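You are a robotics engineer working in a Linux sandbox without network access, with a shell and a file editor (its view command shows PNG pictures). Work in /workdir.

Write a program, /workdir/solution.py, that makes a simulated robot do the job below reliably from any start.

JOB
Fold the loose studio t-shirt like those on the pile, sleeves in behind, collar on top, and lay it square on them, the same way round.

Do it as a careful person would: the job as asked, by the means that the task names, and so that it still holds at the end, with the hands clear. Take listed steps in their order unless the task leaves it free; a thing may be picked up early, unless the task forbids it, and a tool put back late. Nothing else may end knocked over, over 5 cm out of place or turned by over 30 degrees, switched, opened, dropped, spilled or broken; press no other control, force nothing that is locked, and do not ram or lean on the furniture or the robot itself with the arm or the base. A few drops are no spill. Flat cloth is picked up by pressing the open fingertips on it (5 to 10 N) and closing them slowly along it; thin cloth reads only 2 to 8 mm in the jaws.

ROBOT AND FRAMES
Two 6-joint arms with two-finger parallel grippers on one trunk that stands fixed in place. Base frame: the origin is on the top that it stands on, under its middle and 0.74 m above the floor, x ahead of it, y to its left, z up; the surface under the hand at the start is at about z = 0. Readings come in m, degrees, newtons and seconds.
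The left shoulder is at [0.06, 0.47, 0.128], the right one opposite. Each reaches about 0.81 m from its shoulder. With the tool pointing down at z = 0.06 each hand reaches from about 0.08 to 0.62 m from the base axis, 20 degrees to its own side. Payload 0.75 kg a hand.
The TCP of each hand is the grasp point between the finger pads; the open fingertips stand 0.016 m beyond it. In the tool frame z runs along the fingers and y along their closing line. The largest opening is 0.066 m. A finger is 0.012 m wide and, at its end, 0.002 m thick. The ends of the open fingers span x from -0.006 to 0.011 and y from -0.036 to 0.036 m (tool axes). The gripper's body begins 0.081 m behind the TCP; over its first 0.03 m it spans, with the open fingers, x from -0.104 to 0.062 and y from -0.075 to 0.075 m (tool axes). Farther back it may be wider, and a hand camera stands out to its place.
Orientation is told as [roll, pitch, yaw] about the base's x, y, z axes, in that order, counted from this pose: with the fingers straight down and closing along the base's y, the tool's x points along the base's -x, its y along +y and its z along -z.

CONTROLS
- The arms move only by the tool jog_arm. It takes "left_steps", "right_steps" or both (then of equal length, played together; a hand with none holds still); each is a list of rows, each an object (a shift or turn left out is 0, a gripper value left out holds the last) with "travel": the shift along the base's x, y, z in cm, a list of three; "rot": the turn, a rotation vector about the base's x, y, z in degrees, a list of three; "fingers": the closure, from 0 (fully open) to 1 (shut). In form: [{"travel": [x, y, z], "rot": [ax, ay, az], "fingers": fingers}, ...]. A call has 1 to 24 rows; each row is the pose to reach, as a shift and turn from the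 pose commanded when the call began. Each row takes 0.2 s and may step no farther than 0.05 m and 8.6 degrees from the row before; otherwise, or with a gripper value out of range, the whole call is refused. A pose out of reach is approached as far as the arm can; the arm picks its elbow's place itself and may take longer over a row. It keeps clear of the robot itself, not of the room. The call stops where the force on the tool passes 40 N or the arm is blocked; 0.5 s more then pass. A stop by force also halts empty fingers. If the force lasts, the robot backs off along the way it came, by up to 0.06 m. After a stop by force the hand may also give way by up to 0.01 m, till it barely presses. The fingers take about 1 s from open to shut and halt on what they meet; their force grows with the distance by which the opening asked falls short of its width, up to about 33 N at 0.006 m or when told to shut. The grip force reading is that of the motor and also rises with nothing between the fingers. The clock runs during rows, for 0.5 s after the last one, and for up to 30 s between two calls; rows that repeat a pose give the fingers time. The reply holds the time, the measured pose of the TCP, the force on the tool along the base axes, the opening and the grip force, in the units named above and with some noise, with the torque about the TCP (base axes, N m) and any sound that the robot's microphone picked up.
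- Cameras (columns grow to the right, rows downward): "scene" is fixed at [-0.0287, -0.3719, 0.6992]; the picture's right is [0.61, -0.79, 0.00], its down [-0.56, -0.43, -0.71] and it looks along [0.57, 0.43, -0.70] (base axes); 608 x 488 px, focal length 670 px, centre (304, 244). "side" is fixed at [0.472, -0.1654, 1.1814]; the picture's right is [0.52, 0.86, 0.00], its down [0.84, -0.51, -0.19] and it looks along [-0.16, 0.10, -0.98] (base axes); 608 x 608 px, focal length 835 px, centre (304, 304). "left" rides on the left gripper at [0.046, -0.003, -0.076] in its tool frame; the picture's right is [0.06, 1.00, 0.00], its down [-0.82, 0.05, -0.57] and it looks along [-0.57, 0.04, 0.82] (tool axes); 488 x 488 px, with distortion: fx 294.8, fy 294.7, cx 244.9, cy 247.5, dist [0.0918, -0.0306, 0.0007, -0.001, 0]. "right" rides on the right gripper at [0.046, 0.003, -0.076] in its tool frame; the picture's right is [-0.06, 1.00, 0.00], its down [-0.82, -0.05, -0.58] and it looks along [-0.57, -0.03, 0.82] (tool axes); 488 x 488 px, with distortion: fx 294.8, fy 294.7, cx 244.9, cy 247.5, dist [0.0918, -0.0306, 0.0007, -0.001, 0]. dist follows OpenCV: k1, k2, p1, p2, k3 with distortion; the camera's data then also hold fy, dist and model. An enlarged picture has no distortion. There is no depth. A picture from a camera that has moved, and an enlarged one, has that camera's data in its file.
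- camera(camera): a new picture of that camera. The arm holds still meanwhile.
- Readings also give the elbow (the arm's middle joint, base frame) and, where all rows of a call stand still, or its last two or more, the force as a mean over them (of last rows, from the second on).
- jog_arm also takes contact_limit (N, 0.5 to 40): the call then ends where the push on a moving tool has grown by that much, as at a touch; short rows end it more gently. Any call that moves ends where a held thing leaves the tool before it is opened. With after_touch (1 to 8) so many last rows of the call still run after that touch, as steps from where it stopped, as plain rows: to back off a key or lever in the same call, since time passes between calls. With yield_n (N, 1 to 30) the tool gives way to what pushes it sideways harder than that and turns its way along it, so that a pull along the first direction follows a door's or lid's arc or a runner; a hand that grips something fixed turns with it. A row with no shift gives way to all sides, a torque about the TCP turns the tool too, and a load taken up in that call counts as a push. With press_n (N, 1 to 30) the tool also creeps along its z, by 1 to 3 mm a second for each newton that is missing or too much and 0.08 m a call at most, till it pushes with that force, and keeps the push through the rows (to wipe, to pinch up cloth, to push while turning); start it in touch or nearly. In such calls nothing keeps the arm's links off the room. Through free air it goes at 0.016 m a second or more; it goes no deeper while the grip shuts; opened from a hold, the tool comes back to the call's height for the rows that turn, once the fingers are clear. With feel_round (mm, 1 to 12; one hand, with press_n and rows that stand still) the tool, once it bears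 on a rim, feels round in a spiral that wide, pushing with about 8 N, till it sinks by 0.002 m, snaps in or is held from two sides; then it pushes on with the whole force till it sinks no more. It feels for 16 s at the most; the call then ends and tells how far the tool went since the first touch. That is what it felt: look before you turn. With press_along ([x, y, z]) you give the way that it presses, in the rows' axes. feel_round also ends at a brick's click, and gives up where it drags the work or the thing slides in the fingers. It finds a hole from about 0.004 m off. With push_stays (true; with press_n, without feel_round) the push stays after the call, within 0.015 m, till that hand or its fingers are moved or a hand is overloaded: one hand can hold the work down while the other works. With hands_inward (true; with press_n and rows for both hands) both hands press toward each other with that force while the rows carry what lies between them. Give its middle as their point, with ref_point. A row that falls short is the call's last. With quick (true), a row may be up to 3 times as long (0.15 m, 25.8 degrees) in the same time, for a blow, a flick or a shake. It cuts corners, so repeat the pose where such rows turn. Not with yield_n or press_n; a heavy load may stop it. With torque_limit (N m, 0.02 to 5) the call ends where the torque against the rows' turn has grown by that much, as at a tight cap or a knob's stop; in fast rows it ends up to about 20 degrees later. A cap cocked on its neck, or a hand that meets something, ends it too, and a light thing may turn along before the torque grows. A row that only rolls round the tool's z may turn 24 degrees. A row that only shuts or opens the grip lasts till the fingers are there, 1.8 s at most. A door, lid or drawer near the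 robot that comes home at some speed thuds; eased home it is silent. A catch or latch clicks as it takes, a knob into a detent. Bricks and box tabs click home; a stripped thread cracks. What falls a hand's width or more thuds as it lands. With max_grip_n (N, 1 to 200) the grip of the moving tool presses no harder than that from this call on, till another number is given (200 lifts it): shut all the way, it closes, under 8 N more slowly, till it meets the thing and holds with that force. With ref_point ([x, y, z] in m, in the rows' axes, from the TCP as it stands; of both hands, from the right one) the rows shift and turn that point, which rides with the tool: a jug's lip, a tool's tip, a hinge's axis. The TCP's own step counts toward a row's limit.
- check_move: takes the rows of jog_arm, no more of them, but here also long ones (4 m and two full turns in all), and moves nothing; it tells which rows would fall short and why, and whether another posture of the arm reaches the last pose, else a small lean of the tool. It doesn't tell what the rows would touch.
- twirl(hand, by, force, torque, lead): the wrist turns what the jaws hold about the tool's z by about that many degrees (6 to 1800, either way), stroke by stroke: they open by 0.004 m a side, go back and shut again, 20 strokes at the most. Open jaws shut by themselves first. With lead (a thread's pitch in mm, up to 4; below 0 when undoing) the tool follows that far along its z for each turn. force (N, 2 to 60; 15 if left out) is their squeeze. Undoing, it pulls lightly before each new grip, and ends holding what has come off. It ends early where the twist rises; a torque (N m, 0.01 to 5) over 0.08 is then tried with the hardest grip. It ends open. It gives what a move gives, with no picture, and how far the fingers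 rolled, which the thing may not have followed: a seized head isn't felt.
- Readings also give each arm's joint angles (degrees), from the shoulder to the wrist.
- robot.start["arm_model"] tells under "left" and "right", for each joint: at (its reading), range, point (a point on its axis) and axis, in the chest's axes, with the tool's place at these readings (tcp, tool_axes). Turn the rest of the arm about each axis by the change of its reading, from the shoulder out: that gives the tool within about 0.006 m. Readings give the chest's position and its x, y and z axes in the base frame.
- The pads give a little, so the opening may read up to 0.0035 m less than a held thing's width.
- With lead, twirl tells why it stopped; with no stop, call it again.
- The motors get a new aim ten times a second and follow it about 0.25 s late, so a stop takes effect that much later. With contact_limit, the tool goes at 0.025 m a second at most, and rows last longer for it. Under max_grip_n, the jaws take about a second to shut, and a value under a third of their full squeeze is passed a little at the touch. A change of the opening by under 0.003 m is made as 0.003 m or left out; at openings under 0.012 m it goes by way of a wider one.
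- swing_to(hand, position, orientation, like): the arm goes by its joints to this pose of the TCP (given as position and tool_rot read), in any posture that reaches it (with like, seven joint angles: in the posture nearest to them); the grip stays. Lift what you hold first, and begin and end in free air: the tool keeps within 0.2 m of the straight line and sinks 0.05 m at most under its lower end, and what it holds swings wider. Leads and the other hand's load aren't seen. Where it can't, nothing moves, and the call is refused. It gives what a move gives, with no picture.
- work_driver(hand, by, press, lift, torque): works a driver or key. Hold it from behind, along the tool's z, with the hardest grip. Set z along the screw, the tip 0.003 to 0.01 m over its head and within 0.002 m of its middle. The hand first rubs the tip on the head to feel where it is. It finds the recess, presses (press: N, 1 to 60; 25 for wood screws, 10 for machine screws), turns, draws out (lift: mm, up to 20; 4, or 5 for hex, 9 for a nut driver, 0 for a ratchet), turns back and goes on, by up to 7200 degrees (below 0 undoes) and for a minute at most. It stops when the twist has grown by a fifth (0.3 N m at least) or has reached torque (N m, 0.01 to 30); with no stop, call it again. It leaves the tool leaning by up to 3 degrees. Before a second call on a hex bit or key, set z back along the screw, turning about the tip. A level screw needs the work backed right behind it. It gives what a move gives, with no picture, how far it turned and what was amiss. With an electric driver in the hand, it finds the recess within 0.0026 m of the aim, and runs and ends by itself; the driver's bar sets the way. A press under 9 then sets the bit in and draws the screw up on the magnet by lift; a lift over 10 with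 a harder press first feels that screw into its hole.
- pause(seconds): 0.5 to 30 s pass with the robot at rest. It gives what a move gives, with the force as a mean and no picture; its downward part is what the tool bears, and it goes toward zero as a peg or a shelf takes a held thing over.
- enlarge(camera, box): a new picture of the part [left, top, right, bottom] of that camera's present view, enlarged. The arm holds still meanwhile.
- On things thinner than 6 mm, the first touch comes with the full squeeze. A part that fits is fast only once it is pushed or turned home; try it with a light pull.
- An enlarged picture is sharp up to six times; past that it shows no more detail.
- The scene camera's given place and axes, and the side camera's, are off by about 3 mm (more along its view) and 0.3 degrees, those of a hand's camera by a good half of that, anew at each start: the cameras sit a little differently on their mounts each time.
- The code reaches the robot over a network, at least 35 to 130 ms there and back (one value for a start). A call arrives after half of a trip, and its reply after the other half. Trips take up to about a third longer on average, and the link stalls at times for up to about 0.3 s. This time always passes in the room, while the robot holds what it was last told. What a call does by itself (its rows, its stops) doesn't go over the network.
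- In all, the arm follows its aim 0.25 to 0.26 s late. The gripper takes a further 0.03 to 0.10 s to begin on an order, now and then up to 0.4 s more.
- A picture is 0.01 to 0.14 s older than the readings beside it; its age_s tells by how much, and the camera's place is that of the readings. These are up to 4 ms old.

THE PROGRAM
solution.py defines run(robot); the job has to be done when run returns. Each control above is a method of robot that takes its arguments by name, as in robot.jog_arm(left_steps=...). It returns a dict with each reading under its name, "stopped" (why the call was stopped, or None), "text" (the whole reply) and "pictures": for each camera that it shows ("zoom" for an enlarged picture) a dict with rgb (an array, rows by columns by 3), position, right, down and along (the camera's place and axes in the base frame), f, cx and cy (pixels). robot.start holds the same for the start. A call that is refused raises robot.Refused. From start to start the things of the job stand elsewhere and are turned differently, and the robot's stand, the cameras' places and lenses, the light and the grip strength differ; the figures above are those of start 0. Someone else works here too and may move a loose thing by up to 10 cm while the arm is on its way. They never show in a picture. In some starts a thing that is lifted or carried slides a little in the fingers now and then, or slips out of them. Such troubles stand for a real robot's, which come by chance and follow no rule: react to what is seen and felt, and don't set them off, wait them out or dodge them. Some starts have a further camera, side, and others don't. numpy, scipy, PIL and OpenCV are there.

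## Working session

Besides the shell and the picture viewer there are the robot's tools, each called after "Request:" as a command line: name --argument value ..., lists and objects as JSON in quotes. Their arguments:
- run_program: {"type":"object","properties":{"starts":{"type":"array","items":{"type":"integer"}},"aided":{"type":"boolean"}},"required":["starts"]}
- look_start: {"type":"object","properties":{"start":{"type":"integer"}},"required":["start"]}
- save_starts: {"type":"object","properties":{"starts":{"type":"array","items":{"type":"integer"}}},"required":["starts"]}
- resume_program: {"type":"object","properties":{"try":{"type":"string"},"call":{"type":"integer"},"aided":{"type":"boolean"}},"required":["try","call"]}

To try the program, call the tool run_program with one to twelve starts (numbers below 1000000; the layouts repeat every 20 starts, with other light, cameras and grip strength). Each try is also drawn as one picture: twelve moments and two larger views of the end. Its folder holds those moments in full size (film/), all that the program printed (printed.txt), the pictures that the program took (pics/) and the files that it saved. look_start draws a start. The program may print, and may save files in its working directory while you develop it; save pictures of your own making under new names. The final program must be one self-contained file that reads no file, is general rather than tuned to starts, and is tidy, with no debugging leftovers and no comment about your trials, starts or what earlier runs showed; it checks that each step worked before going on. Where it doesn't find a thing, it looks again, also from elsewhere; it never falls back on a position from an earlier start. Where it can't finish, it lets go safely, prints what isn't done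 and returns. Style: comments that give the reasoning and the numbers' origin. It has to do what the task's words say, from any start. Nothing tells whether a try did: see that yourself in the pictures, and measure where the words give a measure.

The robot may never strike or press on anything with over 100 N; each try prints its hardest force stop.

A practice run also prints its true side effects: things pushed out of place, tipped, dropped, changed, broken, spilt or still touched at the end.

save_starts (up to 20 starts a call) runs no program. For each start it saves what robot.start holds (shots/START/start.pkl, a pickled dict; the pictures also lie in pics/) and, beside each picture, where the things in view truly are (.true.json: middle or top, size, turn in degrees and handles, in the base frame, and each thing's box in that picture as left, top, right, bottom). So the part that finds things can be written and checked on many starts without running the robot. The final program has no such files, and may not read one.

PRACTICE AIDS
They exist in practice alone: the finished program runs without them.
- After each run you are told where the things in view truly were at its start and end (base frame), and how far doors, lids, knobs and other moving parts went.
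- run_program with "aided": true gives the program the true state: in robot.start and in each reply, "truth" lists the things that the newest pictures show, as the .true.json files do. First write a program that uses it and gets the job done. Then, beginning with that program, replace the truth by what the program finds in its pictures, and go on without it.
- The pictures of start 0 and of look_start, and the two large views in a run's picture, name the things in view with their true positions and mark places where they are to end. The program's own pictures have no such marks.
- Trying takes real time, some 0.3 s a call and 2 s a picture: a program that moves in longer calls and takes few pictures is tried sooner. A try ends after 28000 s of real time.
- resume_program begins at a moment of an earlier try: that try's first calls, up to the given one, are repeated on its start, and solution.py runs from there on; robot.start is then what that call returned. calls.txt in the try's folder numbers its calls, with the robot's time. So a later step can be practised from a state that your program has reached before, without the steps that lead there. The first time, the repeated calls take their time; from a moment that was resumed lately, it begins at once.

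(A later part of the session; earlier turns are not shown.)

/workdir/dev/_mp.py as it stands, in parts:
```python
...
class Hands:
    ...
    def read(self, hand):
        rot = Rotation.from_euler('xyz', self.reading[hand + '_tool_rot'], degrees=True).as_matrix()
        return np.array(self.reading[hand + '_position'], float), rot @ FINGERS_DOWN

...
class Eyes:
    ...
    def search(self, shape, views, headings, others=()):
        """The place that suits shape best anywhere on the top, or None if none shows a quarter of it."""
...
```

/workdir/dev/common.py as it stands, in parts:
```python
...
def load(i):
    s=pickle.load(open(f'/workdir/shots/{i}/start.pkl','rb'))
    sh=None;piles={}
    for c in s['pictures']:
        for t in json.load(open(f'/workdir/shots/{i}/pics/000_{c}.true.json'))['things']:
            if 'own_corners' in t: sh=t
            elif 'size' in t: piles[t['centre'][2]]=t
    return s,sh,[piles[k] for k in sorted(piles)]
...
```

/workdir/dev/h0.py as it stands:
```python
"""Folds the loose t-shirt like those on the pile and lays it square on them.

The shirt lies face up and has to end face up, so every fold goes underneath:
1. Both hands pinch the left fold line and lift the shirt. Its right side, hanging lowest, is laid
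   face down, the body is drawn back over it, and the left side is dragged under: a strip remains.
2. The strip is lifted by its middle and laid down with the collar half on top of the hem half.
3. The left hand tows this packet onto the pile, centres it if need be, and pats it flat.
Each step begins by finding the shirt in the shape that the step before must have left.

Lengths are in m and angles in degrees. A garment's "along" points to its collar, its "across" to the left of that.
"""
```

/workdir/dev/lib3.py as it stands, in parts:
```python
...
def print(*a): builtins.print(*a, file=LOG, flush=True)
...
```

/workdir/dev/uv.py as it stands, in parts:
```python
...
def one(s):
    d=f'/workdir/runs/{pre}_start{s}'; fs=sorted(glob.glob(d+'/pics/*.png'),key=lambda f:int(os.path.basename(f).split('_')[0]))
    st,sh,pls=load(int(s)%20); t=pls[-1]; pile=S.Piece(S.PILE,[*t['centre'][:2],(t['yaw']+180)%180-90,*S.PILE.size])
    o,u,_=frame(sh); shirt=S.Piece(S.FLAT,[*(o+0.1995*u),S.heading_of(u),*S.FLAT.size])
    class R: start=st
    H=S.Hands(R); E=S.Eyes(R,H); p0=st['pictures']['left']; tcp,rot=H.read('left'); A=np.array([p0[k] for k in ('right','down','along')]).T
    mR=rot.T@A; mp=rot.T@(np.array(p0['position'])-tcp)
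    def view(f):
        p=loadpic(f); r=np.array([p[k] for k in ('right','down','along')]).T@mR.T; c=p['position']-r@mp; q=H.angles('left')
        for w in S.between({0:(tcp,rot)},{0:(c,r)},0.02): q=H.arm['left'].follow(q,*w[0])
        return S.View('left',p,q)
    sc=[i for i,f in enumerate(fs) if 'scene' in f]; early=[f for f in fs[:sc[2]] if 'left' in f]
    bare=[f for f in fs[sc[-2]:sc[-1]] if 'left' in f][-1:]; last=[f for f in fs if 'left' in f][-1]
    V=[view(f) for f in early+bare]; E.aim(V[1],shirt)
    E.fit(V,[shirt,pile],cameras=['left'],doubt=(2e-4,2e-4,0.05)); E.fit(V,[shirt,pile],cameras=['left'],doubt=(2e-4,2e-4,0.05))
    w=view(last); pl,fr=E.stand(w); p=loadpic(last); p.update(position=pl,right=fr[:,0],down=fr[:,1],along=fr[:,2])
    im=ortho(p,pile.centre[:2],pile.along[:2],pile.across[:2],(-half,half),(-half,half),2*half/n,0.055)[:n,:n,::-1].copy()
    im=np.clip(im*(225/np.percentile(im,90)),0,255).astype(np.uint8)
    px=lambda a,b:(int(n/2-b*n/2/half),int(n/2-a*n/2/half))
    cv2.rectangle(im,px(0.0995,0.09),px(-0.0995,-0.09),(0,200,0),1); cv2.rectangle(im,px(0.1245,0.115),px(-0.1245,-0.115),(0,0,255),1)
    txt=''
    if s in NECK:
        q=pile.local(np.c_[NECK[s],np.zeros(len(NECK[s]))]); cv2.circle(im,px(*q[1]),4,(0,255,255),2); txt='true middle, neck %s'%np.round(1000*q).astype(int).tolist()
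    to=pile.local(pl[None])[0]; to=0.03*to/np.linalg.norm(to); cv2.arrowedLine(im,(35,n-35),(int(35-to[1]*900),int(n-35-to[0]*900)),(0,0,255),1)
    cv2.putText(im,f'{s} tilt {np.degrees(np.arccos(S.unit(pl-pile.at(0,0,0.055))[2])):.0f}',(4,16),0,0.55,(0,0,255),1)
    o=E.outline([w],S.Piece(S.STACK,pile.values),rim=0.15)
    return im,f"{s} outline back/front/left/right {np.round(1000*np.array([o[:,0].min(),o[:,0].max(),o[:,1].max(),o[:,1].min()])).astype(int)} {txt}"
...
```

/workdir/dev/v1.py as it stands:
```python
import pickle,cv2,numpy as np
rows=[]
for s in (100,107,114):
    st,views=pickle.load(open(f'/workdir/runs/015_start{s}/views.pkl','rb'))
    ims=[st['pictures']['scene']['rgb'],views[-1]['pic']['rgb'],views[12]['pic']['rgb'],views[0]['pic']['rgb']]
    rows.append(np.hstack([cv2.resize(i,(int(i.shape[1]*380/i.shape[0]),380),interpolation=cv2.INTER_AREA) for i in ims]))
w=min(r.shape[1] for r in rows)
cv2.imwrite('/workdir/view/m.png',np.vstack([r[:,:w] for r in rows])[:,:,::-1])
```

View /workdir/view/m.png

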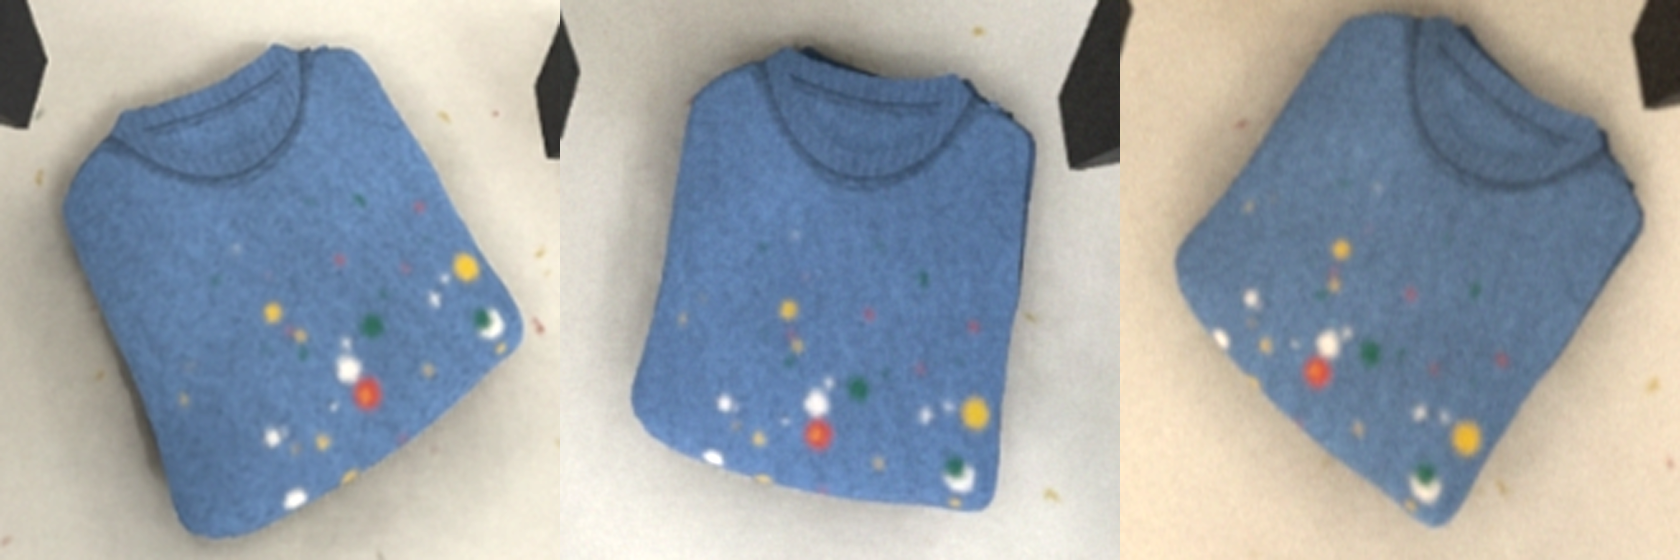

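```bash
cd /workdir/dev && cat > tr59.txt <<E
5000 0.309 0.28 0.293 0.195 0.269 0.29 0.263 0.186
5001 0.338 0.276 0.295 0.13 0.306 0.203 0.297 0.192
5002 0.396 0.348 0.361 0.251 0.354 0.304 0.34 0.284
5003 0.325 0.29 0.322 0.187 0.309 0.257 0.297 0.19
5004 0.22 0.236 0.251 0.175 0.177 0.225 0.22 0.129
5005 0.309 0.295 0.335 0.227 0.253 0.319 0.304 0.22
5006 0.229 0.306 0.229 0.232 0.199 0.291 0.22 0.247
5007 0.495 0.301 0.486 0.19 0.459 0.262 0.48 0.208
5008 0.362 0.362 0.345 0.263 0.325 0.329 0.316 0.283
5009 0.445 0.31 0.444 0.19 0.394 0.295 0.392 0.196
5010 0.278 0.356 0.338 0.225 0.228 0.311 0.303 0.249
5011 0.378 0.317 0.401 0.23 0.337 0.288 0.385 0.232
5021 0.326 0.237 0.315 0.157 0.3 0.26 0.269 0.164
5030 0.277 0.342 0.328 0.276 0.241 0.311 0.291 0.265
5012 0.308 0.287 0.342 0.22 0.264 0.263 0.323 0.191
5013 0.309 0.244 0.281 0.176 0.241 0.316 0.212 0.196
5014 0.269 0.288 0.277 0.167 0.233 0.262 0.236 0.203
5015 0.441 0.353 0.391 0.274 0.396 0.349 0.38 0.302
5016 0.386 0.357 0.405 0.278 0.363 0.316 0.372 0.247
5017 0.388 0.351 0.372 0.254 0.354 0.317 0.345 0.272
5018 0.363 0.274 0.344 0.199 0.327 0.249 0.306 0.2
5019 0.37 0.302 0.379 0.247 0.316 0.32 0.326 0.206
5022 0.379 0.34 0.366 0.274 0.352 0.361 0.329 0.272
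5027 0.503 0.312 0.485 0.157 0.453 0.231 0.457 0.19
E
python3 - <<'E'
from common import *
E={l.split()[0]:np.array(l.split()[1:],float).reshape(-1,2) for l in open('ends.txt') if l.strip()}
R=[]
for l in open('tr59.txt'):
    a=l.split(); s=a[0]; P=np.array(a[1:],float).reshape(-1,2); st,sh,pls=load(int(s)%20); t=pls[-1]; h=np.radians((t['yaw']+180)%180-90)
    M=np.array([[np.cos(h),np.sin(h)],[-np.sin(h),np.cos(h)]]); loc=lambda p:np.round(1000*(p-t['centre'][:2])@M.T).astype(int)
    p=loc(P); m,n=loc(E[s]); R.append(np.r_[p.ravel(),m,n])
    print(s,'%4.0f'%np.degrees(h),'hemL',p[0],'hemR',p[1],'cuffR',p[2],'cuffL',p[3],'mid',m,'neck',n,'hem-neck',p[:2,0].mean()-n[0])
R=np.array(R); print(R.mean(0).round(),R.std(0).round())
E
```

```text
5000  -21 hemL [58 67] hemR [ 73 -18] cuffR [17 62] cuffL [ 49 -37] mid [-11  10] neck [91 -5] hem-neck -25.5
5001  -17 hemL [68 81] hemR [ 70 -72] cuffR [59  1] cuffL [ 54 -12] mid [-13  -4] neck [77 21] hem-neck -8.0
5002  -21 hemL [76 46] hemR [ 79 -57] cuffR [ 53 -10] cuffL [ 47 -33] mid [-7 -7] neck [95  0] hem-neck -17.5
5003  -12 hemL [57 70] hemR [ 75 -31] cuffR [48 35] cuffL [ 50 -33] mid [-9  6] neck [84 10] hem-neck -18.0
5004   20 hemL [74 52] hemR [ 82 -16] cuffR [30 56] cuffL [ 38 -49] mid [-7  6] neck [93 -8] hem-neck -15.0
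5005    4 hemL [63 30] hemR [ 84 -40] cuffR [ 9 58] cuffL [ 53 -45] mid [-7  1] neck [ 94 -20] hem-neck -20.5
5006    9 hemL [86 28] hemR [ 75 -45] cuffR [54 18] cuffL [ 68 -29] mid [ 3 -1] neck [103 -13] hem-neck -22.5
5007   -2 hemL [74 65] hemR [ 69 -47] cuffR [39 24] cuffL [ 62 -29] mid [-9 -1] neck [ 94 -13] hem-neck -22.5
5008   -5 hemL [84 49] hemR [ 76 -52] cuffR [50 12] cuffL [ 45 -34] mid [-8 -1] neck [91 10] hem-neck -11.0
5009    5 hemL [79 41] hemR [ 67 -78] cuffR [27 31] cuffL [ 16 -68] mid [-13  -6] neck [ 88 -13] hem-neck -15.0
5010   35 hemL [88 59] hemR [ 62 -82] cuffR [21 51] cuffL [ 47 -43] mid [-11  -1] neck [91  6] hem-neck -16.0
5011   25 hemL [85 56] hemR [ 69 -32] cuffR [35 47] cuffL [ 55 -24] mid [-9 14] neck [90 12] hem-neck -13.0
5021  -17 hemL [68 40] hemR [ 81 -40] cuffR [37 54] cuffL [ 35 -47] mid [-8  5] neck [92  0] hem-neck -17.5
5030   35 hemL [79 48] hemR [ 83 -35] cuffR [32 44] cuffL [ 46 -23] mid [-7 12] neck [93 12] hem-neck -12.0
5012   31 hemL [76 41] hemR [ 70 -34] cuffR [26 43] cuffL [ 39 -49] mid [-10  -2] neck [94 -8] hem-neck -21.0
5013  -23 hemL [78 35] hemR [ 79 -38] cuffR [-12  75] cuffL [  8 -47] mid [-18   1] neck [77  6] hem-neck 1.5
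5014    4 hemL [77 54] hemR [ 76 -67] cuffR [39 30] cuffL [ 38 -29] mid [-7 15] neck [91 26] hem-neck -14.5
5015  -27 hemL [77 39] hemR [ 68 -54] cuffR [38 15] cuffL [ 45 -34] mid [-10  -9] neck [90  8] hem-neck -17.5
5016   22 hemL [83 43] hemR [ 71 -37] cuffR [46 14] cuffL [ 29 -54] mid [-7  1] neck [99  7] hem-neck -22.0
5017   -4 hemL [78 52] hemR [ 68 -46] cuffR [46 15] cuffL [ 40 -30] mid [-8  5] neck [96 36] hem-neck -23.0
5018   -5 hemL [82 44] hemR [ 70 -32] cuffR [49 16] cuffL [ 32 -34] mid [-11   2] neck [83 22] hem-neck -7.0
5019    6 hemL [75 32] hemR [ 78 -23] cuffR [23 56] cuffL [ 21 -59] mid [-13  -5] neck [ 86 -17] hem-neck -9.5
5022  -21 hemL [63 33] hemR [ 75 -33] cuffR [31 43] cuffL [ 41 -48] mid [-9 -4] neck [ 85 -19] hem-neck -16.0
5027   -2 hemL [81 76] hemR [ 69 -80] cuffR [34 -7] cuffL [ 40 -48] mid [-7 -7] neck [95  0] hem-neck -20.0
[ 75.  49.  74. -45.  35.  33.  42. -39.  -9.   1.  90.   2.] [ 8. 14.  6. 19. 16. 22. 13. 12.  4.  7.  6. 15.]
```

```bash
cd /workdir/dev && cat dbg1.py; echo ------; cat tw.py; echo -----; cat rs.py; echo ----; cat rr.py; ls; cat /workdir/runs/058_start1700/printed.txt | cut -c1-400 | head -60
```

```text
# ===== practice only =====
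import pickle, time
np.set_printoptions(precision=4, suppress=True, linewidth=200)
LOG = open('log.txt', 'w'); DUMP = []; TR = {}
def log(*a): print(*a, file=LOG, flush=True)
def say(*a): print(*a); log(*a)
def mm(*a): return np.round(1000 * np.hstack(a)).astype(int)
def wrapm(cls, name, after):
    f = getattr(cls, name)
    def g(self, *a, **k):
        r = f(self, *a, **k); after(self, r, *a, **k); return r
    setattr(cls, name, g)
def _send(b, r, rows, **o):
    n = [l for l in b.reading['text'].split('\n') if not l.startswith(('left_', 'right_', 'chest', 'clock', 'left joints', 'right joints', 'stops so far', 'hardest press', 'stopped in'))]
    if b.reading['stopped'] or (n and not o): say('NOTE %.1f' % b.reading['clock'], str(b.reading['stopped'])[:80], str(n)[:150])
def _move(b, r, *ways, **k):
    log('t=%.1f' % b.reading['clock'], *[f"{h} {mm(p)} err={mm(b.tip(h)[0] - p)} w={b.width(h)} q={b.angles(h).round()}" for h, (p, _) in ways[-1].items()])
def _view(e, v, camera, reply):
    for t in reply.get('truth', []):
        if 'own_corners' in t: TR['shirt'] = t
        elif t.get('size', [0])[0] == 0.18 and t['centre'][2] > 0.02: TR['pile'] = t
    import sys
    f = sys._getframe(); tag = None
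    while f and not tag:
        n = f.f_code.co_name
        if n in ('find_shirt', 'find_pile', 'take', 'stack_outline'): tag = {'stack_outline': 'inspect'}.get(n, n)
        if n == 'find_fold': tag = 'strip' if f.f_locals['laid'].shape is STRIP else 'packet'
        f = f.f_back
    DUMP.append(dict(tag=tag, camera=camera, angles=v.angles, clock=e.hands.reading['clock'], error=dict(e.error), truth=reply.get('truth'), pic={k: x for k, x in reply['pictures'][camera].items() if k != 'rgb'}))
    pickle.dump(DUMP, open('dump.pkl', 'wb'))
def tpile():
    t = TR['pile']; return Piece(PILE, [*t['centre'][:2], (t['yaw'] + 180) % 180 - 90, 0.199, 0.18])
def rel(p, q): return np.array([(np.array(q) - p.centre) @ p.along, (np.array(q) - p.centre) @ p.across])
def tshirt(p):
    if 'shirt' not in TR: return ''
    T = TR['shirt']; return 'top %d box %s own %s neck %s' % (1000 * T['top_z'], ''.join(str(mm(rel(p, q))) for q in T['corners']), ''.join(str(mm(rel(p, q))) for q in T['own_corners']), mm(rel(p, T['neck'])))
def desc(p): return '(%d %d) %.1f L %d W %d' % (*mm(p.centre[:2]), p.heading, *mm(p.length, p.width))
def dpile(p): return '' if 'pile' not in TR else 'err %s %.1f' % (mm(rel(tpile(), p.centre)), p.heading - tpile().heading)
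wrapm(Hands, 'send', _send); wrapm(Hands, 'move', _move); wrapm(Eyes, 'view', _view)
wrapm(Hands, 'pinch', lambda b, r, g, *a: (say('pinch', *[b.width(h) for h in g]), log('   tips', *[mm(b.tip(h)[0] - g[h][0]) for h in g])))
_ag = Eyes.agreement
wrapm(Eyes, 'agreement', lambda e, r, v, p, *a, **k: log('agree %.2f' % r, [(x.camera, round(float(_ag(e, [x], p, *a)), 2)) for x in v]))
wrapm(Job, 'find_shirt', lambda j, r: log('shirt', desc(r), tshirt(r), *[j.hands.bias[h].round(1) for h in HANDS]))
wrapm(Job, 'find_pile', lambda j, r, s: (log('pile', desc(j.pile), dpile(j.pile)), TR.update(p0=j.pile, t0='pile' in TR and tpile())))
wrapm(Job, 'find_fold', lambda j, r, *a: (say('S' if r[0].shape is STRIP else 'P', *mm(r[0].length, r[0].width)), log('   ', desc(r[0]), tshirt(r[0]))))
def _inspect(j, r, *a):
    say('seen', mm(r[:, 0].min(), r[:, 0].max(), r[:, 1].max(), r[:, 1].min()))
    if 'pile' in TR:
        log('    pile', dpile(j.pile), 'truly moved', mm(rel(TR['t0'], tpile().centre)), '%.0f' % (tpile().heading - TR['t0'].heading), 'in true pile frame:', tshirt(tpile()))
wrapm(Job, 'stack_outline', _inspect)
wrapm(Arm, 'grip', lambda a, r, tip, heading: log('grip', mm(tip), round(r[0] - heading), r[1]))
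LAY = np.array([(0.431, -0.164), (0.427, -0.1), (0.302, -0.11), (0.431, -0.099), (0.379, -0.144), (0.42, -0.084), (0.32, -0.099), (0.412, -0.194), (0.369, -0.095), (0.426, -0.149), (0.42, -0.146), (0.427, -0.15), (0.37, -0.194), (0.398, -0.153), (0.392, -0.082), (0.349, -0.095), (0.35, -0.132), (0.423, -0.089), (0.457, -0.147), (0.433, -0.141)])
def layout(robot):
    T = [t for t in robot.start.get('truth', []) if 'own_corners' in t]
    return int(np.argmin(np.linalg.norm(LAY - T[0]['centre'][:2], axis=1))) if T else -1
def vary(k): pass
_run = run
def run(robot):
    import traceback
    try: import os, re; vary(int((re.findall(r'start(\d+)', os.getcwd()) or [0])[0])); _run(robot)
    except Exception: t = traceback.format_exc(); log(t); print('CRASH', t[-250:])
------
import re,sys,glob,numpy as np
ints=lambda s:np.array(re.findall(r'-?\d+',s),int)
A=[]
for run in sys.argv[1:]:
  for f in sorted(glob.glob(f'/workdir/runs/{run}_start*/log.txt')):
    L=open(f).read().split('\n'); st=int(f.split('start')[1].split('/')[0]); F=[l for l in L if 'in true pile frame' in l]
    if not F: continue
    iP=[i for i,l in enumerate(L) if l.startswith('P ')][0]; P=L[iP+1]; G=lambda l:list(map(float,re.search(r'\((-?\d+) (-?\d+)\) (-?[\d.]+)',l).groups()))
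    px,py,ph=G(P); x,y,h=G([l for l in L if l.startswith('pile')][-1])
    def m(l):
        b=ints(l.split('box')[1].split('own')[0]).reshape(4,2); b=b[np.argsort(b[:,0])]; bk=b[:2][np.argsort(-b[:2,1])]; n=ints(l.split('neck')[1])
        return np.degrees(np.arctan2(n[1]-bk[:,1].mean(),n[0]-bk[:,0].mean())), np.degrees(np.arctan2(bk[1,0]-bk[0,0],bk[0,1]-bk[1,1])), n[1], n[0], bk[:,1].mean(), bk[:,0].mean()
    a,b=m(P),m(F[0]); d=np.degrees(np.arctan2(y-py,x-px))-h-90
    A.append([st%20,h-ph,d,np.hypot(x-px,y-py),b[0],b[0]-a[0],b[1],b[1]-a[1],*b[2:]])
A=np.array(A); print('lay n  turn  dir dist | axis d_axis back d_back necky neckx backy backx')
for k in sorted(set(A[:,0]),key=lambda k:A[A[:,0]==k,1].mean()): m=A[:,0]==k; print('%2d %2d'%(k,m.sum()),*['%6.1f'%a for a in A[m,1:].mean(0)])
for c in (4,5,6,7,8,9,10):
    X=np.c_[A[:,1:3],np.ones(len(A))]; b=np.linalg.lstsq(X,A[:,c],rcond=None)[0]; print(c,b.round(2),'sd %.1f -> %.1f'%(A[:,c].std(),(A[:,c]-X@b).std()))
-----
# rs.py RUN START 'dict(...)' : build a solution that goes on from the strip of that try
import sys,re,pickle,subprocess
from common import *
run,st,var=sys.argv[1:4]; d=f'/workdir/runs/{run}_start{st}'
D=pickle.load(open(d+'/dump.pkl','rb')); e=[x for x in D if x['tag']=='strip'][0]
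L=open(d+'/log.txt').read().split('\n'); m=re.match(r'pile \((-?\d+) (-?\d+)\) (-?[\d.]+)',[l for l in L if l.startswith('pile')][0]); x,y,h=map(float,m.groups())
s0=load(int(st)%20)[0]; base={k:s0[k] for k in ('arm_model','chest position')}
calls=[l.split() for l in open(d+'/calls.txt') if l[0].isdigit()]
n=[int(c[0]) for c in calls if c[-1]=='jog_arm' and abs(float(c[1])-e['clock'])<0.15][0]
open('x5.py','w').write(f'''

X.update({var})
def run(robot):
    import traceback
    class R:
        start = {{**{base!r}, **robot.start, 'pictures': dict.fromkeys({list(e['error'])!r})}}
        def __getattr__(self, k): return getattr(robot, k)
    try:
        log('K', {st}, X)
        j = Job(R()); j.eyes.error = {{k: np.array(v) for k, v in { {k:v.tolist() for k,v in e['error'].items()} !r}.items()}}
        j.hands.bias = {{h: j.eyes.error[h][6:] for h in HANDS}}
        j.pile = Piece(PILE, [{x/1000}, {y/1000}, {h}, *PILE.size]); j.fold = Piece(STRIP, [*STRIP_PLACE[:2], 0, *STRIP.size])
        for a in range(3):
            try: j.fold_in_half(a); break
            except Again: j.put_back()
        j.find_fold(0.4)
    except Exception: print('CRASH', traceback.format_exc()[-400:])
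''')
subprocess.run('./mk.sh h0.py m2.py p2.py j5.py dbg1.py x5.py >/dev/null',shell=True); print('call',n)
----
# rr.py first last : results of resumed half folds, and their picture
import sys,re,glob
from ov import *
ints=lambda s:np.array(re.findall(r'-?\d+',s),int); ims=[]; n=300
for k in range(int(sys.argv[1]),int(sys.argv[2])+1):
  for d in sorted(glob.glob(f'/workdir/runs/{k:03d}_start*')):
    L=open(d+'/log.txt').read().split('\n'); P=[i for i,l in enumerate(L) if l.startswith('P ')]
    if not P: print(k,'none'); continue
    p=ints(L[P[0]+1].split('own')[1]); pk=[l for l in L if l.startswith('PEEK top')]; t=ints(pk[0])[1:].reshape(-1,3) if pk else np.zeros((5,3),int)
    print(k,d[-4:],L[P[0]],[l for l in L if l.startswith('pinch')][-1][6:],'top R,L',t[1,1]-t[0,1],t[2,1]-t[0,1],'| R,L',p[5]-p[9],p[7]-p[9],'hem',p[8]-p[0],p[1],p[8]-p[2],p[3],'neck',p[9],re.search(r'top \d+',L[P[0]+1])[0],L[0][7:50])
    D=pickle.load(open(d+'/dump.pkl','rb')); e=[x for x in D if x['camera']=='right' and x['tag']=='packet'][0]
    f=sorted(glob.glob(d+'/pics/*right.png'),key=lambda f:int(os.path.basename(f).split('_')[0]))[-1]
    R=Run.__new__(Run); 
    class Q: start=load(int(d.split('start')[1])%20)[0]
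    R.hands=S.Hands(Q); R.eyes=S.Eyes(Q,R.hands); e['file']=f; pic=R.pic(e)
    x,y,h=map(float,re.match(r'\s*\((-?\d+) (-?\d+)\) (-?[\d.]+)',L[P[0]+1]).groups()); u=np.array([np.cos(np.radians(h)),np.sin(np.radians(h))])
    im=ortho(pic,np.array([x,y])/1000,u,np.array([-u[1],u[0]]),(-.15,.15),(-.15,.15),0.3/n,0.02)[:n,:n,::-1].copy(); im=np.clip(im*(215/np.percentile(im,90)),0,255).astype(np.uint8)
    cv2.rectangle(im,(60,50),(240,250),(0,200,0),1); cv2.putText(im,f'{k} {d[-4:]}',(4,16),0,0.5,(0,0,255),1); ims.append(im)
per=min(6,len(ims))
while len(ims)%per: ims.append(ims[0]*0)
cv2.imwrite('/workdir/view/m.png',np.vstack([np.hstack(ims[i:i+per]) for i in range(0,len(ims),per)]))
_mp.py
a1.py
ab.py
cmp.py
common.py
dbg.py
dbg1.py
e1.py
e10.py
e11.py
e12.py
e13.py
e14.py
e2.py
e3.py
e4.py
e5.py
e6.py
e7.py
e8.py
e9.py
ends.txt
es.py
fake.py
fake2.py
fe.py
final_030.py
final_059.py
fit.py
fit2.py
fs.py
gl.py
grid.py
h0.py
h1.py
h2.py
h3.py
hc.py
hf.py
hf2.py
hm.py
hr.py
hs.py
j1.py
j1_022.py
j1_024.py
j1_025.py
j1_026.py
j1_028.py
j1_030.py
j2.py
j3.py
j4.py
j5.py
j6.py
jp.py
le.py
lib0.py
lib1.py
lib2.py
lib3.py
lib4.py
lib5.py
m0.py
m1.py
m1_025.py
m1_028.py
m2.py
mk.sh
mont.py
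off.py
ov.py
p0.py
p1.py
p1_025.py
p1_028.py
p2.py
pe.py
pf.py
pf2.py
pics.py
pk.py
pn.py
pv.py
rg.py
rr.py
rs.py
seq.py
sf.py
sk.py
st.py
t1.py
t2.py
t3.py
t4.py
t5.py
t6.py
t7.py
t8.py
tk.py
top.py
tops.py
tr59.txt
tw.py
uv.py
v1.py
x0.py
x1.py
x2.py
x3.py
x5.py
pinch 0.0026 0.0044
pinch 0.0034 0.0034
S 385 144
pinch 0.006 0.0068
P 206 163
pinch 0.0094
seen [-96 105  92 -86]
seen [-96 106  92 -87]
```

```bash
cd /workdir/dev && cat > sh.py <<'E'
# sh.py RUNS: shear of the top half against the hem half, before and after the tow
import re,sys,glob,numpy as np
ints=lambda s:np.array(re.findall(r'-?\d+',s),int)
A=[]
for run in sys.argv[1:]:
  for f in sorted(glob.glob(f'/workdir/runs/{run}_start*/log.txt')):
    L=open(f).read().split('\n'); st=int(f.split('start')[1].split('/')[0]); F=[l for l in L if 'in true pile frame' in l]
    if not F: continue
    iP=[i for i,l in enumerate(L) if l.startswith('P ')][0]; P=L[iP+1]; G=lambda l:list(map(float,re.search(r'\((-?\d+) (-?\d+)\) (-?[\d.]+)',l).groups()))
    px,py,ph=G(P); x,y,h=G([l for l in L if l.startswith('pile')][-1])
    def m(l):
        p=ints(l.split('own')[1]); hem=p[:4].reshape(2,2); cuff=p[4:8].reshape(2,2); n=p[8:10]; b=ints(l.split('box')[1].split('own')[0]).reshape(4,2); b=b[np.argsort(b[:,0])]
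        return np.array([n[1]-hem[0,1],n[1]-hem[1,1],n[1]-cuff[0,1],n[1]-cuff[1,1],n[0]-hem[0,0],n[0]-hem[1,0],np.ptp(b[:2,1]),np.ptp(b[2:,1])])
    a,b=m(P),m(F[0]); A.append([st%20,h-ph,*a,*(b-a)])
    if len(sys.argv)==2: print(st,'%4.0f'%(h-ph),a,b-a,m(F[-1])-b)
A=np.array(A); print('n-hemL n-hemR n-cuffR n-cuffL | x n-hemL n-hemR | Wback Wfront')
print('before',A[:,2:10].mean(0).round(),A[:,2:10].std(0).round()); print('change',A[:,10:].mean(0).round(),A[:,10:].std(0).round())
for c in range(10,18): print(c,np.polyfit(A[:,1],A[:,c],1).round(2))
E
python3 sh.py 058; python3 sh.py 058 040 039 037 036 035; grep -v '^t=' /workdir/runs/058_start1700/log.txt | cut -c1-250 | tail -22
```

```text
1700  -22 [-53  21 -37  33  36  35 143 160] [ -3  -5  -4  -3  11  -9  -2 -24] [-1  3  2  2 -4 -1  4 -3]
1701  -17 [-33  30 -40  51  15  25 148 156] [  0  -1   5   0   2 -15   7  -4] [-1  0 -3  1  1  1  1  2]
1702  -19 [-47  29  -5  64   6  38 156 168] [ -2  16  13  -9  18 -17  -3  17] [1 2 2 2 1 2 4 4]
1703   -8 [-55  10 -26  54  18  15 144 181] [-3  5  1 -1  0 -6  8  1] [ 1  0  0  0 -2  1  1  5]
1708   -8 [-50  38  -5  53   4  17 148 198] [ 0 10  6 -1  2 -8  7 -8] [-3 -1 -1 -1  0  3  2 -1]
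1712   12 [-47  31 -37  57  10  19 148 159] [ 3 15  3  1  1 -3 -3 -7] [-1 -1  0  0 -1  1  1 23]
1713  -21 [-27  33 -36  50  25  32 143 149] [-4  4 -3 -6 -5 -6  2  6] [ 0  1 -1  1  1  1  8 -2]
1715  -28 [-39  18 -62  13  26  20 148 179] [ 0  4  7 -2 -3 -4  0 -4] [-1  1 -4  1 -1 -1  0  3]
1716    2 [-47  31 -52  40   5  14 145 168] [ 9 14  4 -1  1  4 -2 10] [-2  1 -3 -1  0  1  1 -1]
1717   -6 [-45  77 -12  57  26  24 156 185] [ 2 -1 -1  1 -2 -8 11 -2] [-4  0 -1 -1  0  3 -2 -2]
1721  -16 [-84   9 -62  14  25  33 155 179] [  2   4   8  -1  13 -10   0  -1] [ 2  2 -3  0  0  1  1 -1]
1722  -22 [-43  54  -9  34  14  16 165 178] [ 3  7  1 -7  4  5 -1 -6] [-2  1  3  2 -6 -1  4  4]
n-hemL n-hemR n-cuffR n-cuffL | x n-hemL n-hemR | Wback Wfront
before [-48.  32. -32.  43.  18.  24. 150. 172.] [13. 18. 20. 16. 10.  8.  6. 14.]
change [ 1.  6.  3. -2.  4. -6.  2. -2.] [ 3.  6.  5.  3.  7.  6.  5. 10.]
10 [0.16 2.61]
11 [0.28 9.52]
12 [-0.02  3.12]
13 [ 0.16 -0.41]
14 [-0.11  2.07]
15 [ 0.14 -4.71]
16 [0.03 2.36]
17 [ 0.09 -0.72]
n-hemL n-hemR n-cuffR n-cuffL | x n-hemL n-hemR | Wback Wfront
before [-42.  38. -21.  44.  17.  22. 150. 171.] [17. 21. 26. 16. 11. 11.  6. 16.]
change [ 1.  7.  2. -3.  2. -4.  1. -2.] [ 6.  5.  5.  4.  5.  5.  4. 10.]
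10 [0.11 1.66]
11 [0.18 7.42]
12 [-0.05  2.28]
13 [-0.   -2.87]
14 [-0.09  1.93]
15 [ 0.23 -3.38]
16 [-0.04  0.74]
17 [-0.09 -2.68]
pinch 0.0034 0.0034
   tips [ 2 -4  3] [-1  5  8]
agree 0.96 [('right', 0.96)]
S 385 144
    (327 -65) -2.3 L 385 W 144 top 25 box [-193   76][-194  -71][186 -64][178  75] own [-194   15][-191   -2][83 74][105 -49] neck [183   1]
agree 0.96 [('scene', 0.96), ('side', 0.96)]
pinch 0.006 0.0068
   tips [ 2 -3  6] [0 2 6]
agree 0.99 [('right', 0.99)]
P 206 163
    (341 -50) -0.4 L 206 W 163 top 39 box [86 87][-100   63][-99 -80][ 93 -73] own [63 45][ 64 -29][50 29][ 54 -41] neck [99 -8]
agree 1.00 [('left', 1.0)]
pile (228 235) -21.9 L 188 W 174 err [-2 -4] -0.9
agree 0.98 [('scene', 0.95), ('side', 1.0)]
agree 0.88 [('scene', 0.84), ('side', 0.91)]
pinch 0.0094
   tips [-1 -4  3]
seen [-96 105  92 -86]
    pile err [-2 -4] -0.9 truly moved [0 0] 0 in true pile frame: top 95 box [-92  66][-94 -75][115 -53][52 83] own [50 47][ 71 -25][54 32][ 59 -39] neck [97 -9]
grip [228 235  41] 0 0
seen [-96 106  92 -87]
    pile err [-2 -4] -0.9 truly moved [0 0] 0 in true pile frame: top 78 box [-94  71][-96 -74][115 -50][68 83] own [53 51][ 71 -25][55 33][ 61 -38] neck [96 -6]
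```

```bash
cd /workdir/dev && ls -lt --time-style=+%H:%M e*.py x*.py j*.py a1.py v1.py | awk '{print $6,$7,$5}' | tr '\n' ';'; echo; for f in e?.py e1?.py x?.py; do echo "== $f: $(grep -E '^def |^    def ' $f | sed 's/def //; s/(.*//' | tr -d ' ' | tr '\n' ' ')"; done; grep -hE '^\s*#|"""' e1?.py x?.py j2.py j5.py | sort | uniq | cut -c1-170 | grep -vFf <(grep -E '#|"""' j6.py | sed 's/^ *//' | cut -c1-60) | head -70
```

```text
05:51 es.py 795;05:08 j6.py 21539;05:05 x5.py 3056;04:51 j5.py 21837;03:22 j4.py 21184;03:14 x3.py 1434;02:42 j3.py 21071;02:16 x2.py 773;01:13 x1.py 209;01:13 j2.py 20923;00:12 j1_030.py 20599;23:10 j1.py 20599;23:08 j1_028.py 17293;21:57 j1_026.py 16881;21:16 j1_025.py 13433;20:48 j1_024.py 12318;20:01 j1_022.py 12084;18:00 v1.py 486;17:56 a1.py 1289;17:54 e14.py 1066;17:53 jp.py 992;17:34 e13.py 2826;17:34 x0.py 4600;17:16 e12.py 3052;16:56 e11.py 3125;16:40 e10.py 1710;16:19 e9.py 1677;16:05 e8.py 2017;15:24 e7.py 3938;15:08 e6.py 2022;14:58 e5.py 1007;14:49 e4.py 1679;14:43 e3.py 1836;14:38 e2.py 477;14:18 e1.py 1445;
== e1.py: run 
== e2.py: run 
== e3.py: run at go 
== e4.py: run at go sync 
== e5.py: run 
== e6.py: run shot 
== e7.py: run shot 
== e8.py: run at 
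== e9.py: run 
== es.py: 
== e10.py: run 
== e11.py: run 
== e12.py: run 
== e13.py: run 
== e14.py: run shot 
== x0.py: grip_pose cost shirt_frame sides at cross half at pat at box_frame pat1 
== x1.py: vary 
== x2.py: vary send 
== x3.py: vary peek move fingers do 
== x5.py: run 
        # The collar half is made as long as the pile, less what the fold's rounding adds.
        # Up till both halves just hang free: any higher and the sleeves spread. Then back and down on an arc,
        # so that the two ends land together and the cloth is laid out taut from them.
    #        hem path, roll, tow
# practice only: one real mid-air stop in a chosen move, set off by a tiny contact_limit
# practice only: trace the true sleeve tip and hem corner through the swing; stop at the strip
```

```bash
cd /workdir/runs; for r in $(ls | cut -c1-3 | sort -u); do n=$(ls -d ${r}_* | wc -l); d=$(ls -d ${r}_* | head -1); echo -n "$r:$n "; done; echo; cat 060_start5015/calls.txt | cut -c1-60 | awk '{printf "%s ", $0; if (NR%4==0) print ""}' | head -30
```

```text
002:1 003:1 004:2 005:1 006:1 007:8 008:12 009:12 010:8 011:12 012:12 013:12 014:12 015:10 017:1 020:12 021:12 022:12 023:12 024:12 025:12 026:12 027:12 028:12 029:12 030:12 031:12 032:12 033:12 034:1 035:1 036:12 037:12 038:12 039:6 040:12 041:1 042:1 043:1 044:1 045:1 046:1 047:1 048:1 049:1 050:1 051:1 052:1 053:1 054:1 055:1 056:1 057:1 058:12 059:12 060:12 
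1 2.2 s jog_arm 2 2.4 s camera 3 2.5 s camera 4 2.7 s camera 
5 4.6 s jog_arm 6 4.7 s camera 7 4.8 s camera 8 8.8 s jog_arm 
9 8.9 s camera 10 10.3 s jog_arm 11 10.4 s camera 12 13.5 s jog_arm 
13 14.7 s jog_arm 14 14.8 s camera 15 15.1 s camera 16 16.0 s jog_arm 
17 16.8 s jog_arm 18 18.4 s jog_arm 19 26.6 s jog_arm 20 27.4 s jog_arm 
21 28.5 s jog_arm 22 31.1 s jog_arm 23 32.3 s jog_arm 24 34.5 s jog_arm 
25 36.4 s jog_arm 26 39.0 s jog_arm 27 40.0 s jog_arm 28 41.6 s jog_arm 
29 42.6 s jog_arm 30 43.8 s jog_arm 31 46.4 s jog_arm 32 46.5 s camera 
33 46.6 s camera 34 46.8 s camera 35 48.5 s jog_arm 36 48.6 s camera 
37 51.2 s jog_arm 38 52.6 s jog_arm 39 52.7 s camera 40 52.9 s camera 
41 53.8 s jog_arm 42 54.8 s jog_arm 43 56.4 s jog_arm 44 65.0 s jog_arm 
45 65.8 s jog_arm 46 66.8 s jog_arm 47 70.0 s jog_arm 48 72.3 s jog_arm 
49 73.5 s jog_arm 50 74.5 s jog_arm 51 75.5 s jog_arm 52 76.9 s jog_arm 
53 79.2 s jog_arm 54 79.2 s camera 55 79.4 s camera 56 79.5 s camera 
57 81.3 s jog_arm 58 81.3 s camera 59 85.2 s jog_arm 60 85.2 s camera 
61 88.2 s jog_arm 62 89.3 s jog_arm 63 89.4 s camera 64 89.6 s camera 
65 90.5 s jog_arm 66 91.2 s jog_arm 67 92.8 s jog_arm 68 97.3 s jog_arm 
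69 98.5 s jog_arm 70 99.5 s jog_arm 71 103.1 s jog_arm 72 108.7 s jog_arm 
73 109.5 s jog_arm 74 110.4 s jog_arm 75 114.1 s jog_arm 76 114.2 s camera 
77 116.9 s jog_arm 78 122.4 s jog_arm 79 127.0 s jog_arm 80 129.7 s jog_arm 
81 129.7 s camera 
```

```bash
cd /workdir/dev && ls -d ../runs/*_start10[01]? ../runs/*_start202? | tr '\n' ' '; diff <(sed -n '/def fold_sides/,/def lay_on_pile/p' j1_030.py) <(sed -n '/def fold_sides/,/def lay_on_pile/p' j6.py) | grep '^<' | cut -c1-150; grep -A8 '^SWING' j1_030.py j3.py j4.py | cut -c1-150
```

```text
../runs/029_start1000 ../runs/029_start1001 ../runs/029_start1002 ../runs/029_start1003 ../runs/029_start1004 ../runs/029_start1005 ../runs/029_start1006 ../runs/029_start1007 ../runs/029_start1008 ../runs/029_start1009 ../runs/029_start1010 ../runs/029_start1011 ../runs/030_start1012 ../runs/030_start1013 ../runs/030_start1014 ../runs/030_start1015 ../runs/030_start1016 ../runs/030_start1017 ../runs/030_start1018 ../runs/030_start1019 ../runs/030_start2020 ../runs/030_start2022 ../runs/030_start2026 ../runs/030_start2028 <                 way[h] = (centre + pins[h] * along + side * across + z * UP, rot)
<         hands.move(*swing[:OUTWARD])
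<         hands.move(*swing[OUTWARD:-1])
<         # The collar half is made as long as the pile, less what the fold's rounding adds.
<         ahead = strip.length / 2 - 0.191 + shift
<         grips = {h: (strip.at(ahead, edge_at(strip, outline, ahead, SIDE[h]) - SIDE[h] * inset, 0.006),
<         reach = np.linalg.norm(taken['left'] - taken['right']) / 2
<         heading = np.clip(self.pile.heading, -10, 20)       # like the pile, as far as both arms can turn it
<         # Up till both halves just hang free: any higher and the sleeves spread. Then back and down on an arc,
<         # so that the two ends land together and the cloth is laid out taut from them.
<         hands.move(held(0.07, 0.14, share=0.5), held(0.2, 0.215))
<         hands.move(held(0.1, 0.192), held(0.028, 0.15, 6), held(-0.025, 0.095, 12), held(-0.06, 0.042, 12),
j1_030.py:SWING = {
j1_030.py-    'left': [(0.06, 0.297), (-0.034, 0.217), (-0.103, 0.161), (-0.147, 0.125), (-0.115, 0.12),
j1_030.py-             (-0.069, 0.084), (-0.033, 0.047), (0.006, 0.032), (0.042, 0.026), (0.073, 0.016)],
j1_030.py-    'right': [(0.06, 0.297), (-0.034, 0.217), (-0.095, 0.168), (-0.132, 0.14), (-0.1, 0.137),
j1_030.py-              (-0.061, 0.116), (-0.026, 0.098), (0.008, 0.07), (0.038, 0.041), (0.063, 0.016)]}
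j1_030.py-OUTWARD = 4
j1_030.py-
j1_030.py-INSET = 0.029      # wide open jaws this far inside an edge have one fingertip just beyond it: they take all layers
j1_030.py-GATHER = 0.018     # closing there draws the rest of the packet this far toward the hand
--
j3.py:SWING = {
j3.py-    'left': [(0.06, 0.297), (-0.034, 0.217), (-0.103, 0.161), (-0.147, 0.125), (-0.115, 0.12),
j3.py-             (-0.069, 0.084), (-0.033, 0.047), (0.006, 0.032), (0.042, 0.026), (0.073, 0.016)],
j3.py-    'right': [(0.06, 0.297), (-0.034, 0.217), (-0.095, 0.168), (-0.133, 0.139), (-0.102, 0.136),
j3.py-              (-0.063, 0.115), (-0.028, 0.098), (0.006, 0.07), (0.035, 0.041), (0.06, 0.016)]}
j3.py-OUTWARD = 4
j3.py-
j3.py-INSET = 0.029      # wide open jaws this far inside an edge have one fingertip just beyond it: they take all layers
j3.py-GATHER = 0.018     # closing there draws the rest of the packet this far toward the hand
--
j4.py:SWING = {
j4.py-    'left': [(0.06, 0.297), (-0.034, 0.219), (-0.103, 0.164), (-0.147, 0.128), (-0.115, 0.122),
j4.py-             (-0.069, 0.084), (-0.033, 0.047), (0.006, 0.032), (0.042, 0.026), (0.073, 0.016)],
j4.py-    'right': [(0.06, 0.297), (-0.034, 0.218), (-0.096, 0.169), (-0.135, 0.139), (-0.104, 0.135),
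j4.py-              (-0.065, 0.114), (-0.03, 0.097), (0.003, 0.069), (0.032, 0.04), (0.057, 0.016)]}
j4.py-OUTWARD = 4
j4.py-
j4.py-INSET = 0.029      # wide open jaws this far inside an edge have one fingertip just beyond it: they take all layers
j4.py-GATHER = 0.018     # closing there draws the rest of the packet this far toward the hand
```

```bash
cd /workdir/dev && OMP_NUM_THREADS=1 N=300 PER=6 python3 uv.py 029 1000,1001,1002,1003,1004,1005,1006,1007,1008,1009,1010,1011 >/tmp/a.txt; cp ../view/m.png /tmp/a.png; OMP_NUM_THREADS=1 N=300 PER=6 python3 uv.py 030 1012,1013,1014,1015,1016,1017,1018,1019,2020,2022,2026,2028 >>/tmp/a.txt; python3 -c "
import cv2,numpy as np
cv2.imwrite('/workdir/view/m.png',np.vstack([cv2.imread('/tmp/a.png'),cv2.imread('/workdir/view/m.png')]))"; sed 's/outline back.front.left.right//; s/true middle, neck//' /tmp/a.txt
```

```text
1000  [-92  85  95 -87]  [[-10, 4], [90, 6]]
1001  [-95  81  90 -95]  [[-19, 7], [83, 1]]
1002  [-103   92   96  -97]  [[-15, 2], [92, 14]]
1003  [-94  84  86 -91]  [[-13, -1], [83, 12]]
1004  [-92  96 102 -84]  [[-4, 7], [99, 17]]
1005  [-93  91  84 -92]  [[-5, -7], [97, -10]]
1006  [-97  89  95 -98]  [[2, 0], [108, -3]]
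1007  [-96 100  86 -89]  [[-2, -6], [104, 4]]
1008  [ -99   79   84 -105]  [[-10, -9], [93, -18]]
1009  [-117   95   89  -92]  [[-17, 0], [92, 5]]
1010  [-104   79   95  -89]  [[-8, 3], [94, 3]]
1011  [-91  91  83 -88]  [[-14, -6], [94, 7]]
1012  [-106   74   93 -101]  [[-19, -11], [85, -12]]
1013  [ -94   97   76 -112]  [[-2, -16], [102, -7]]
1014  [-101   84   89 -106]  [[-13, -7], [96, 0]]
1015  [-101  102   83  -94]  [[-11, -1], [92, 7]]
1016  [-91  92  98 -90]  [[-8, -3], [96, 2]]
1017  [-92  89  91 -90]  [[-7, 1], [93, 17]]
1018  [-93  90  83 -87]  [[-9, -3], [93, -3]]
1019  [-96  83  91 -90]  [[-8, 2], [88, 18]]
2020  [-92  80  87 -89]  [[-18, -3], [86, -4]]
2022  [-101   91   84  -96]  [[-12, -1], [98, 10]]
2026  [-96  84 104 -82]  [[6, 8], [105, 13]]
2028  [ -88   77   87 -101]  [[-11, -2], [94, 6]]
```

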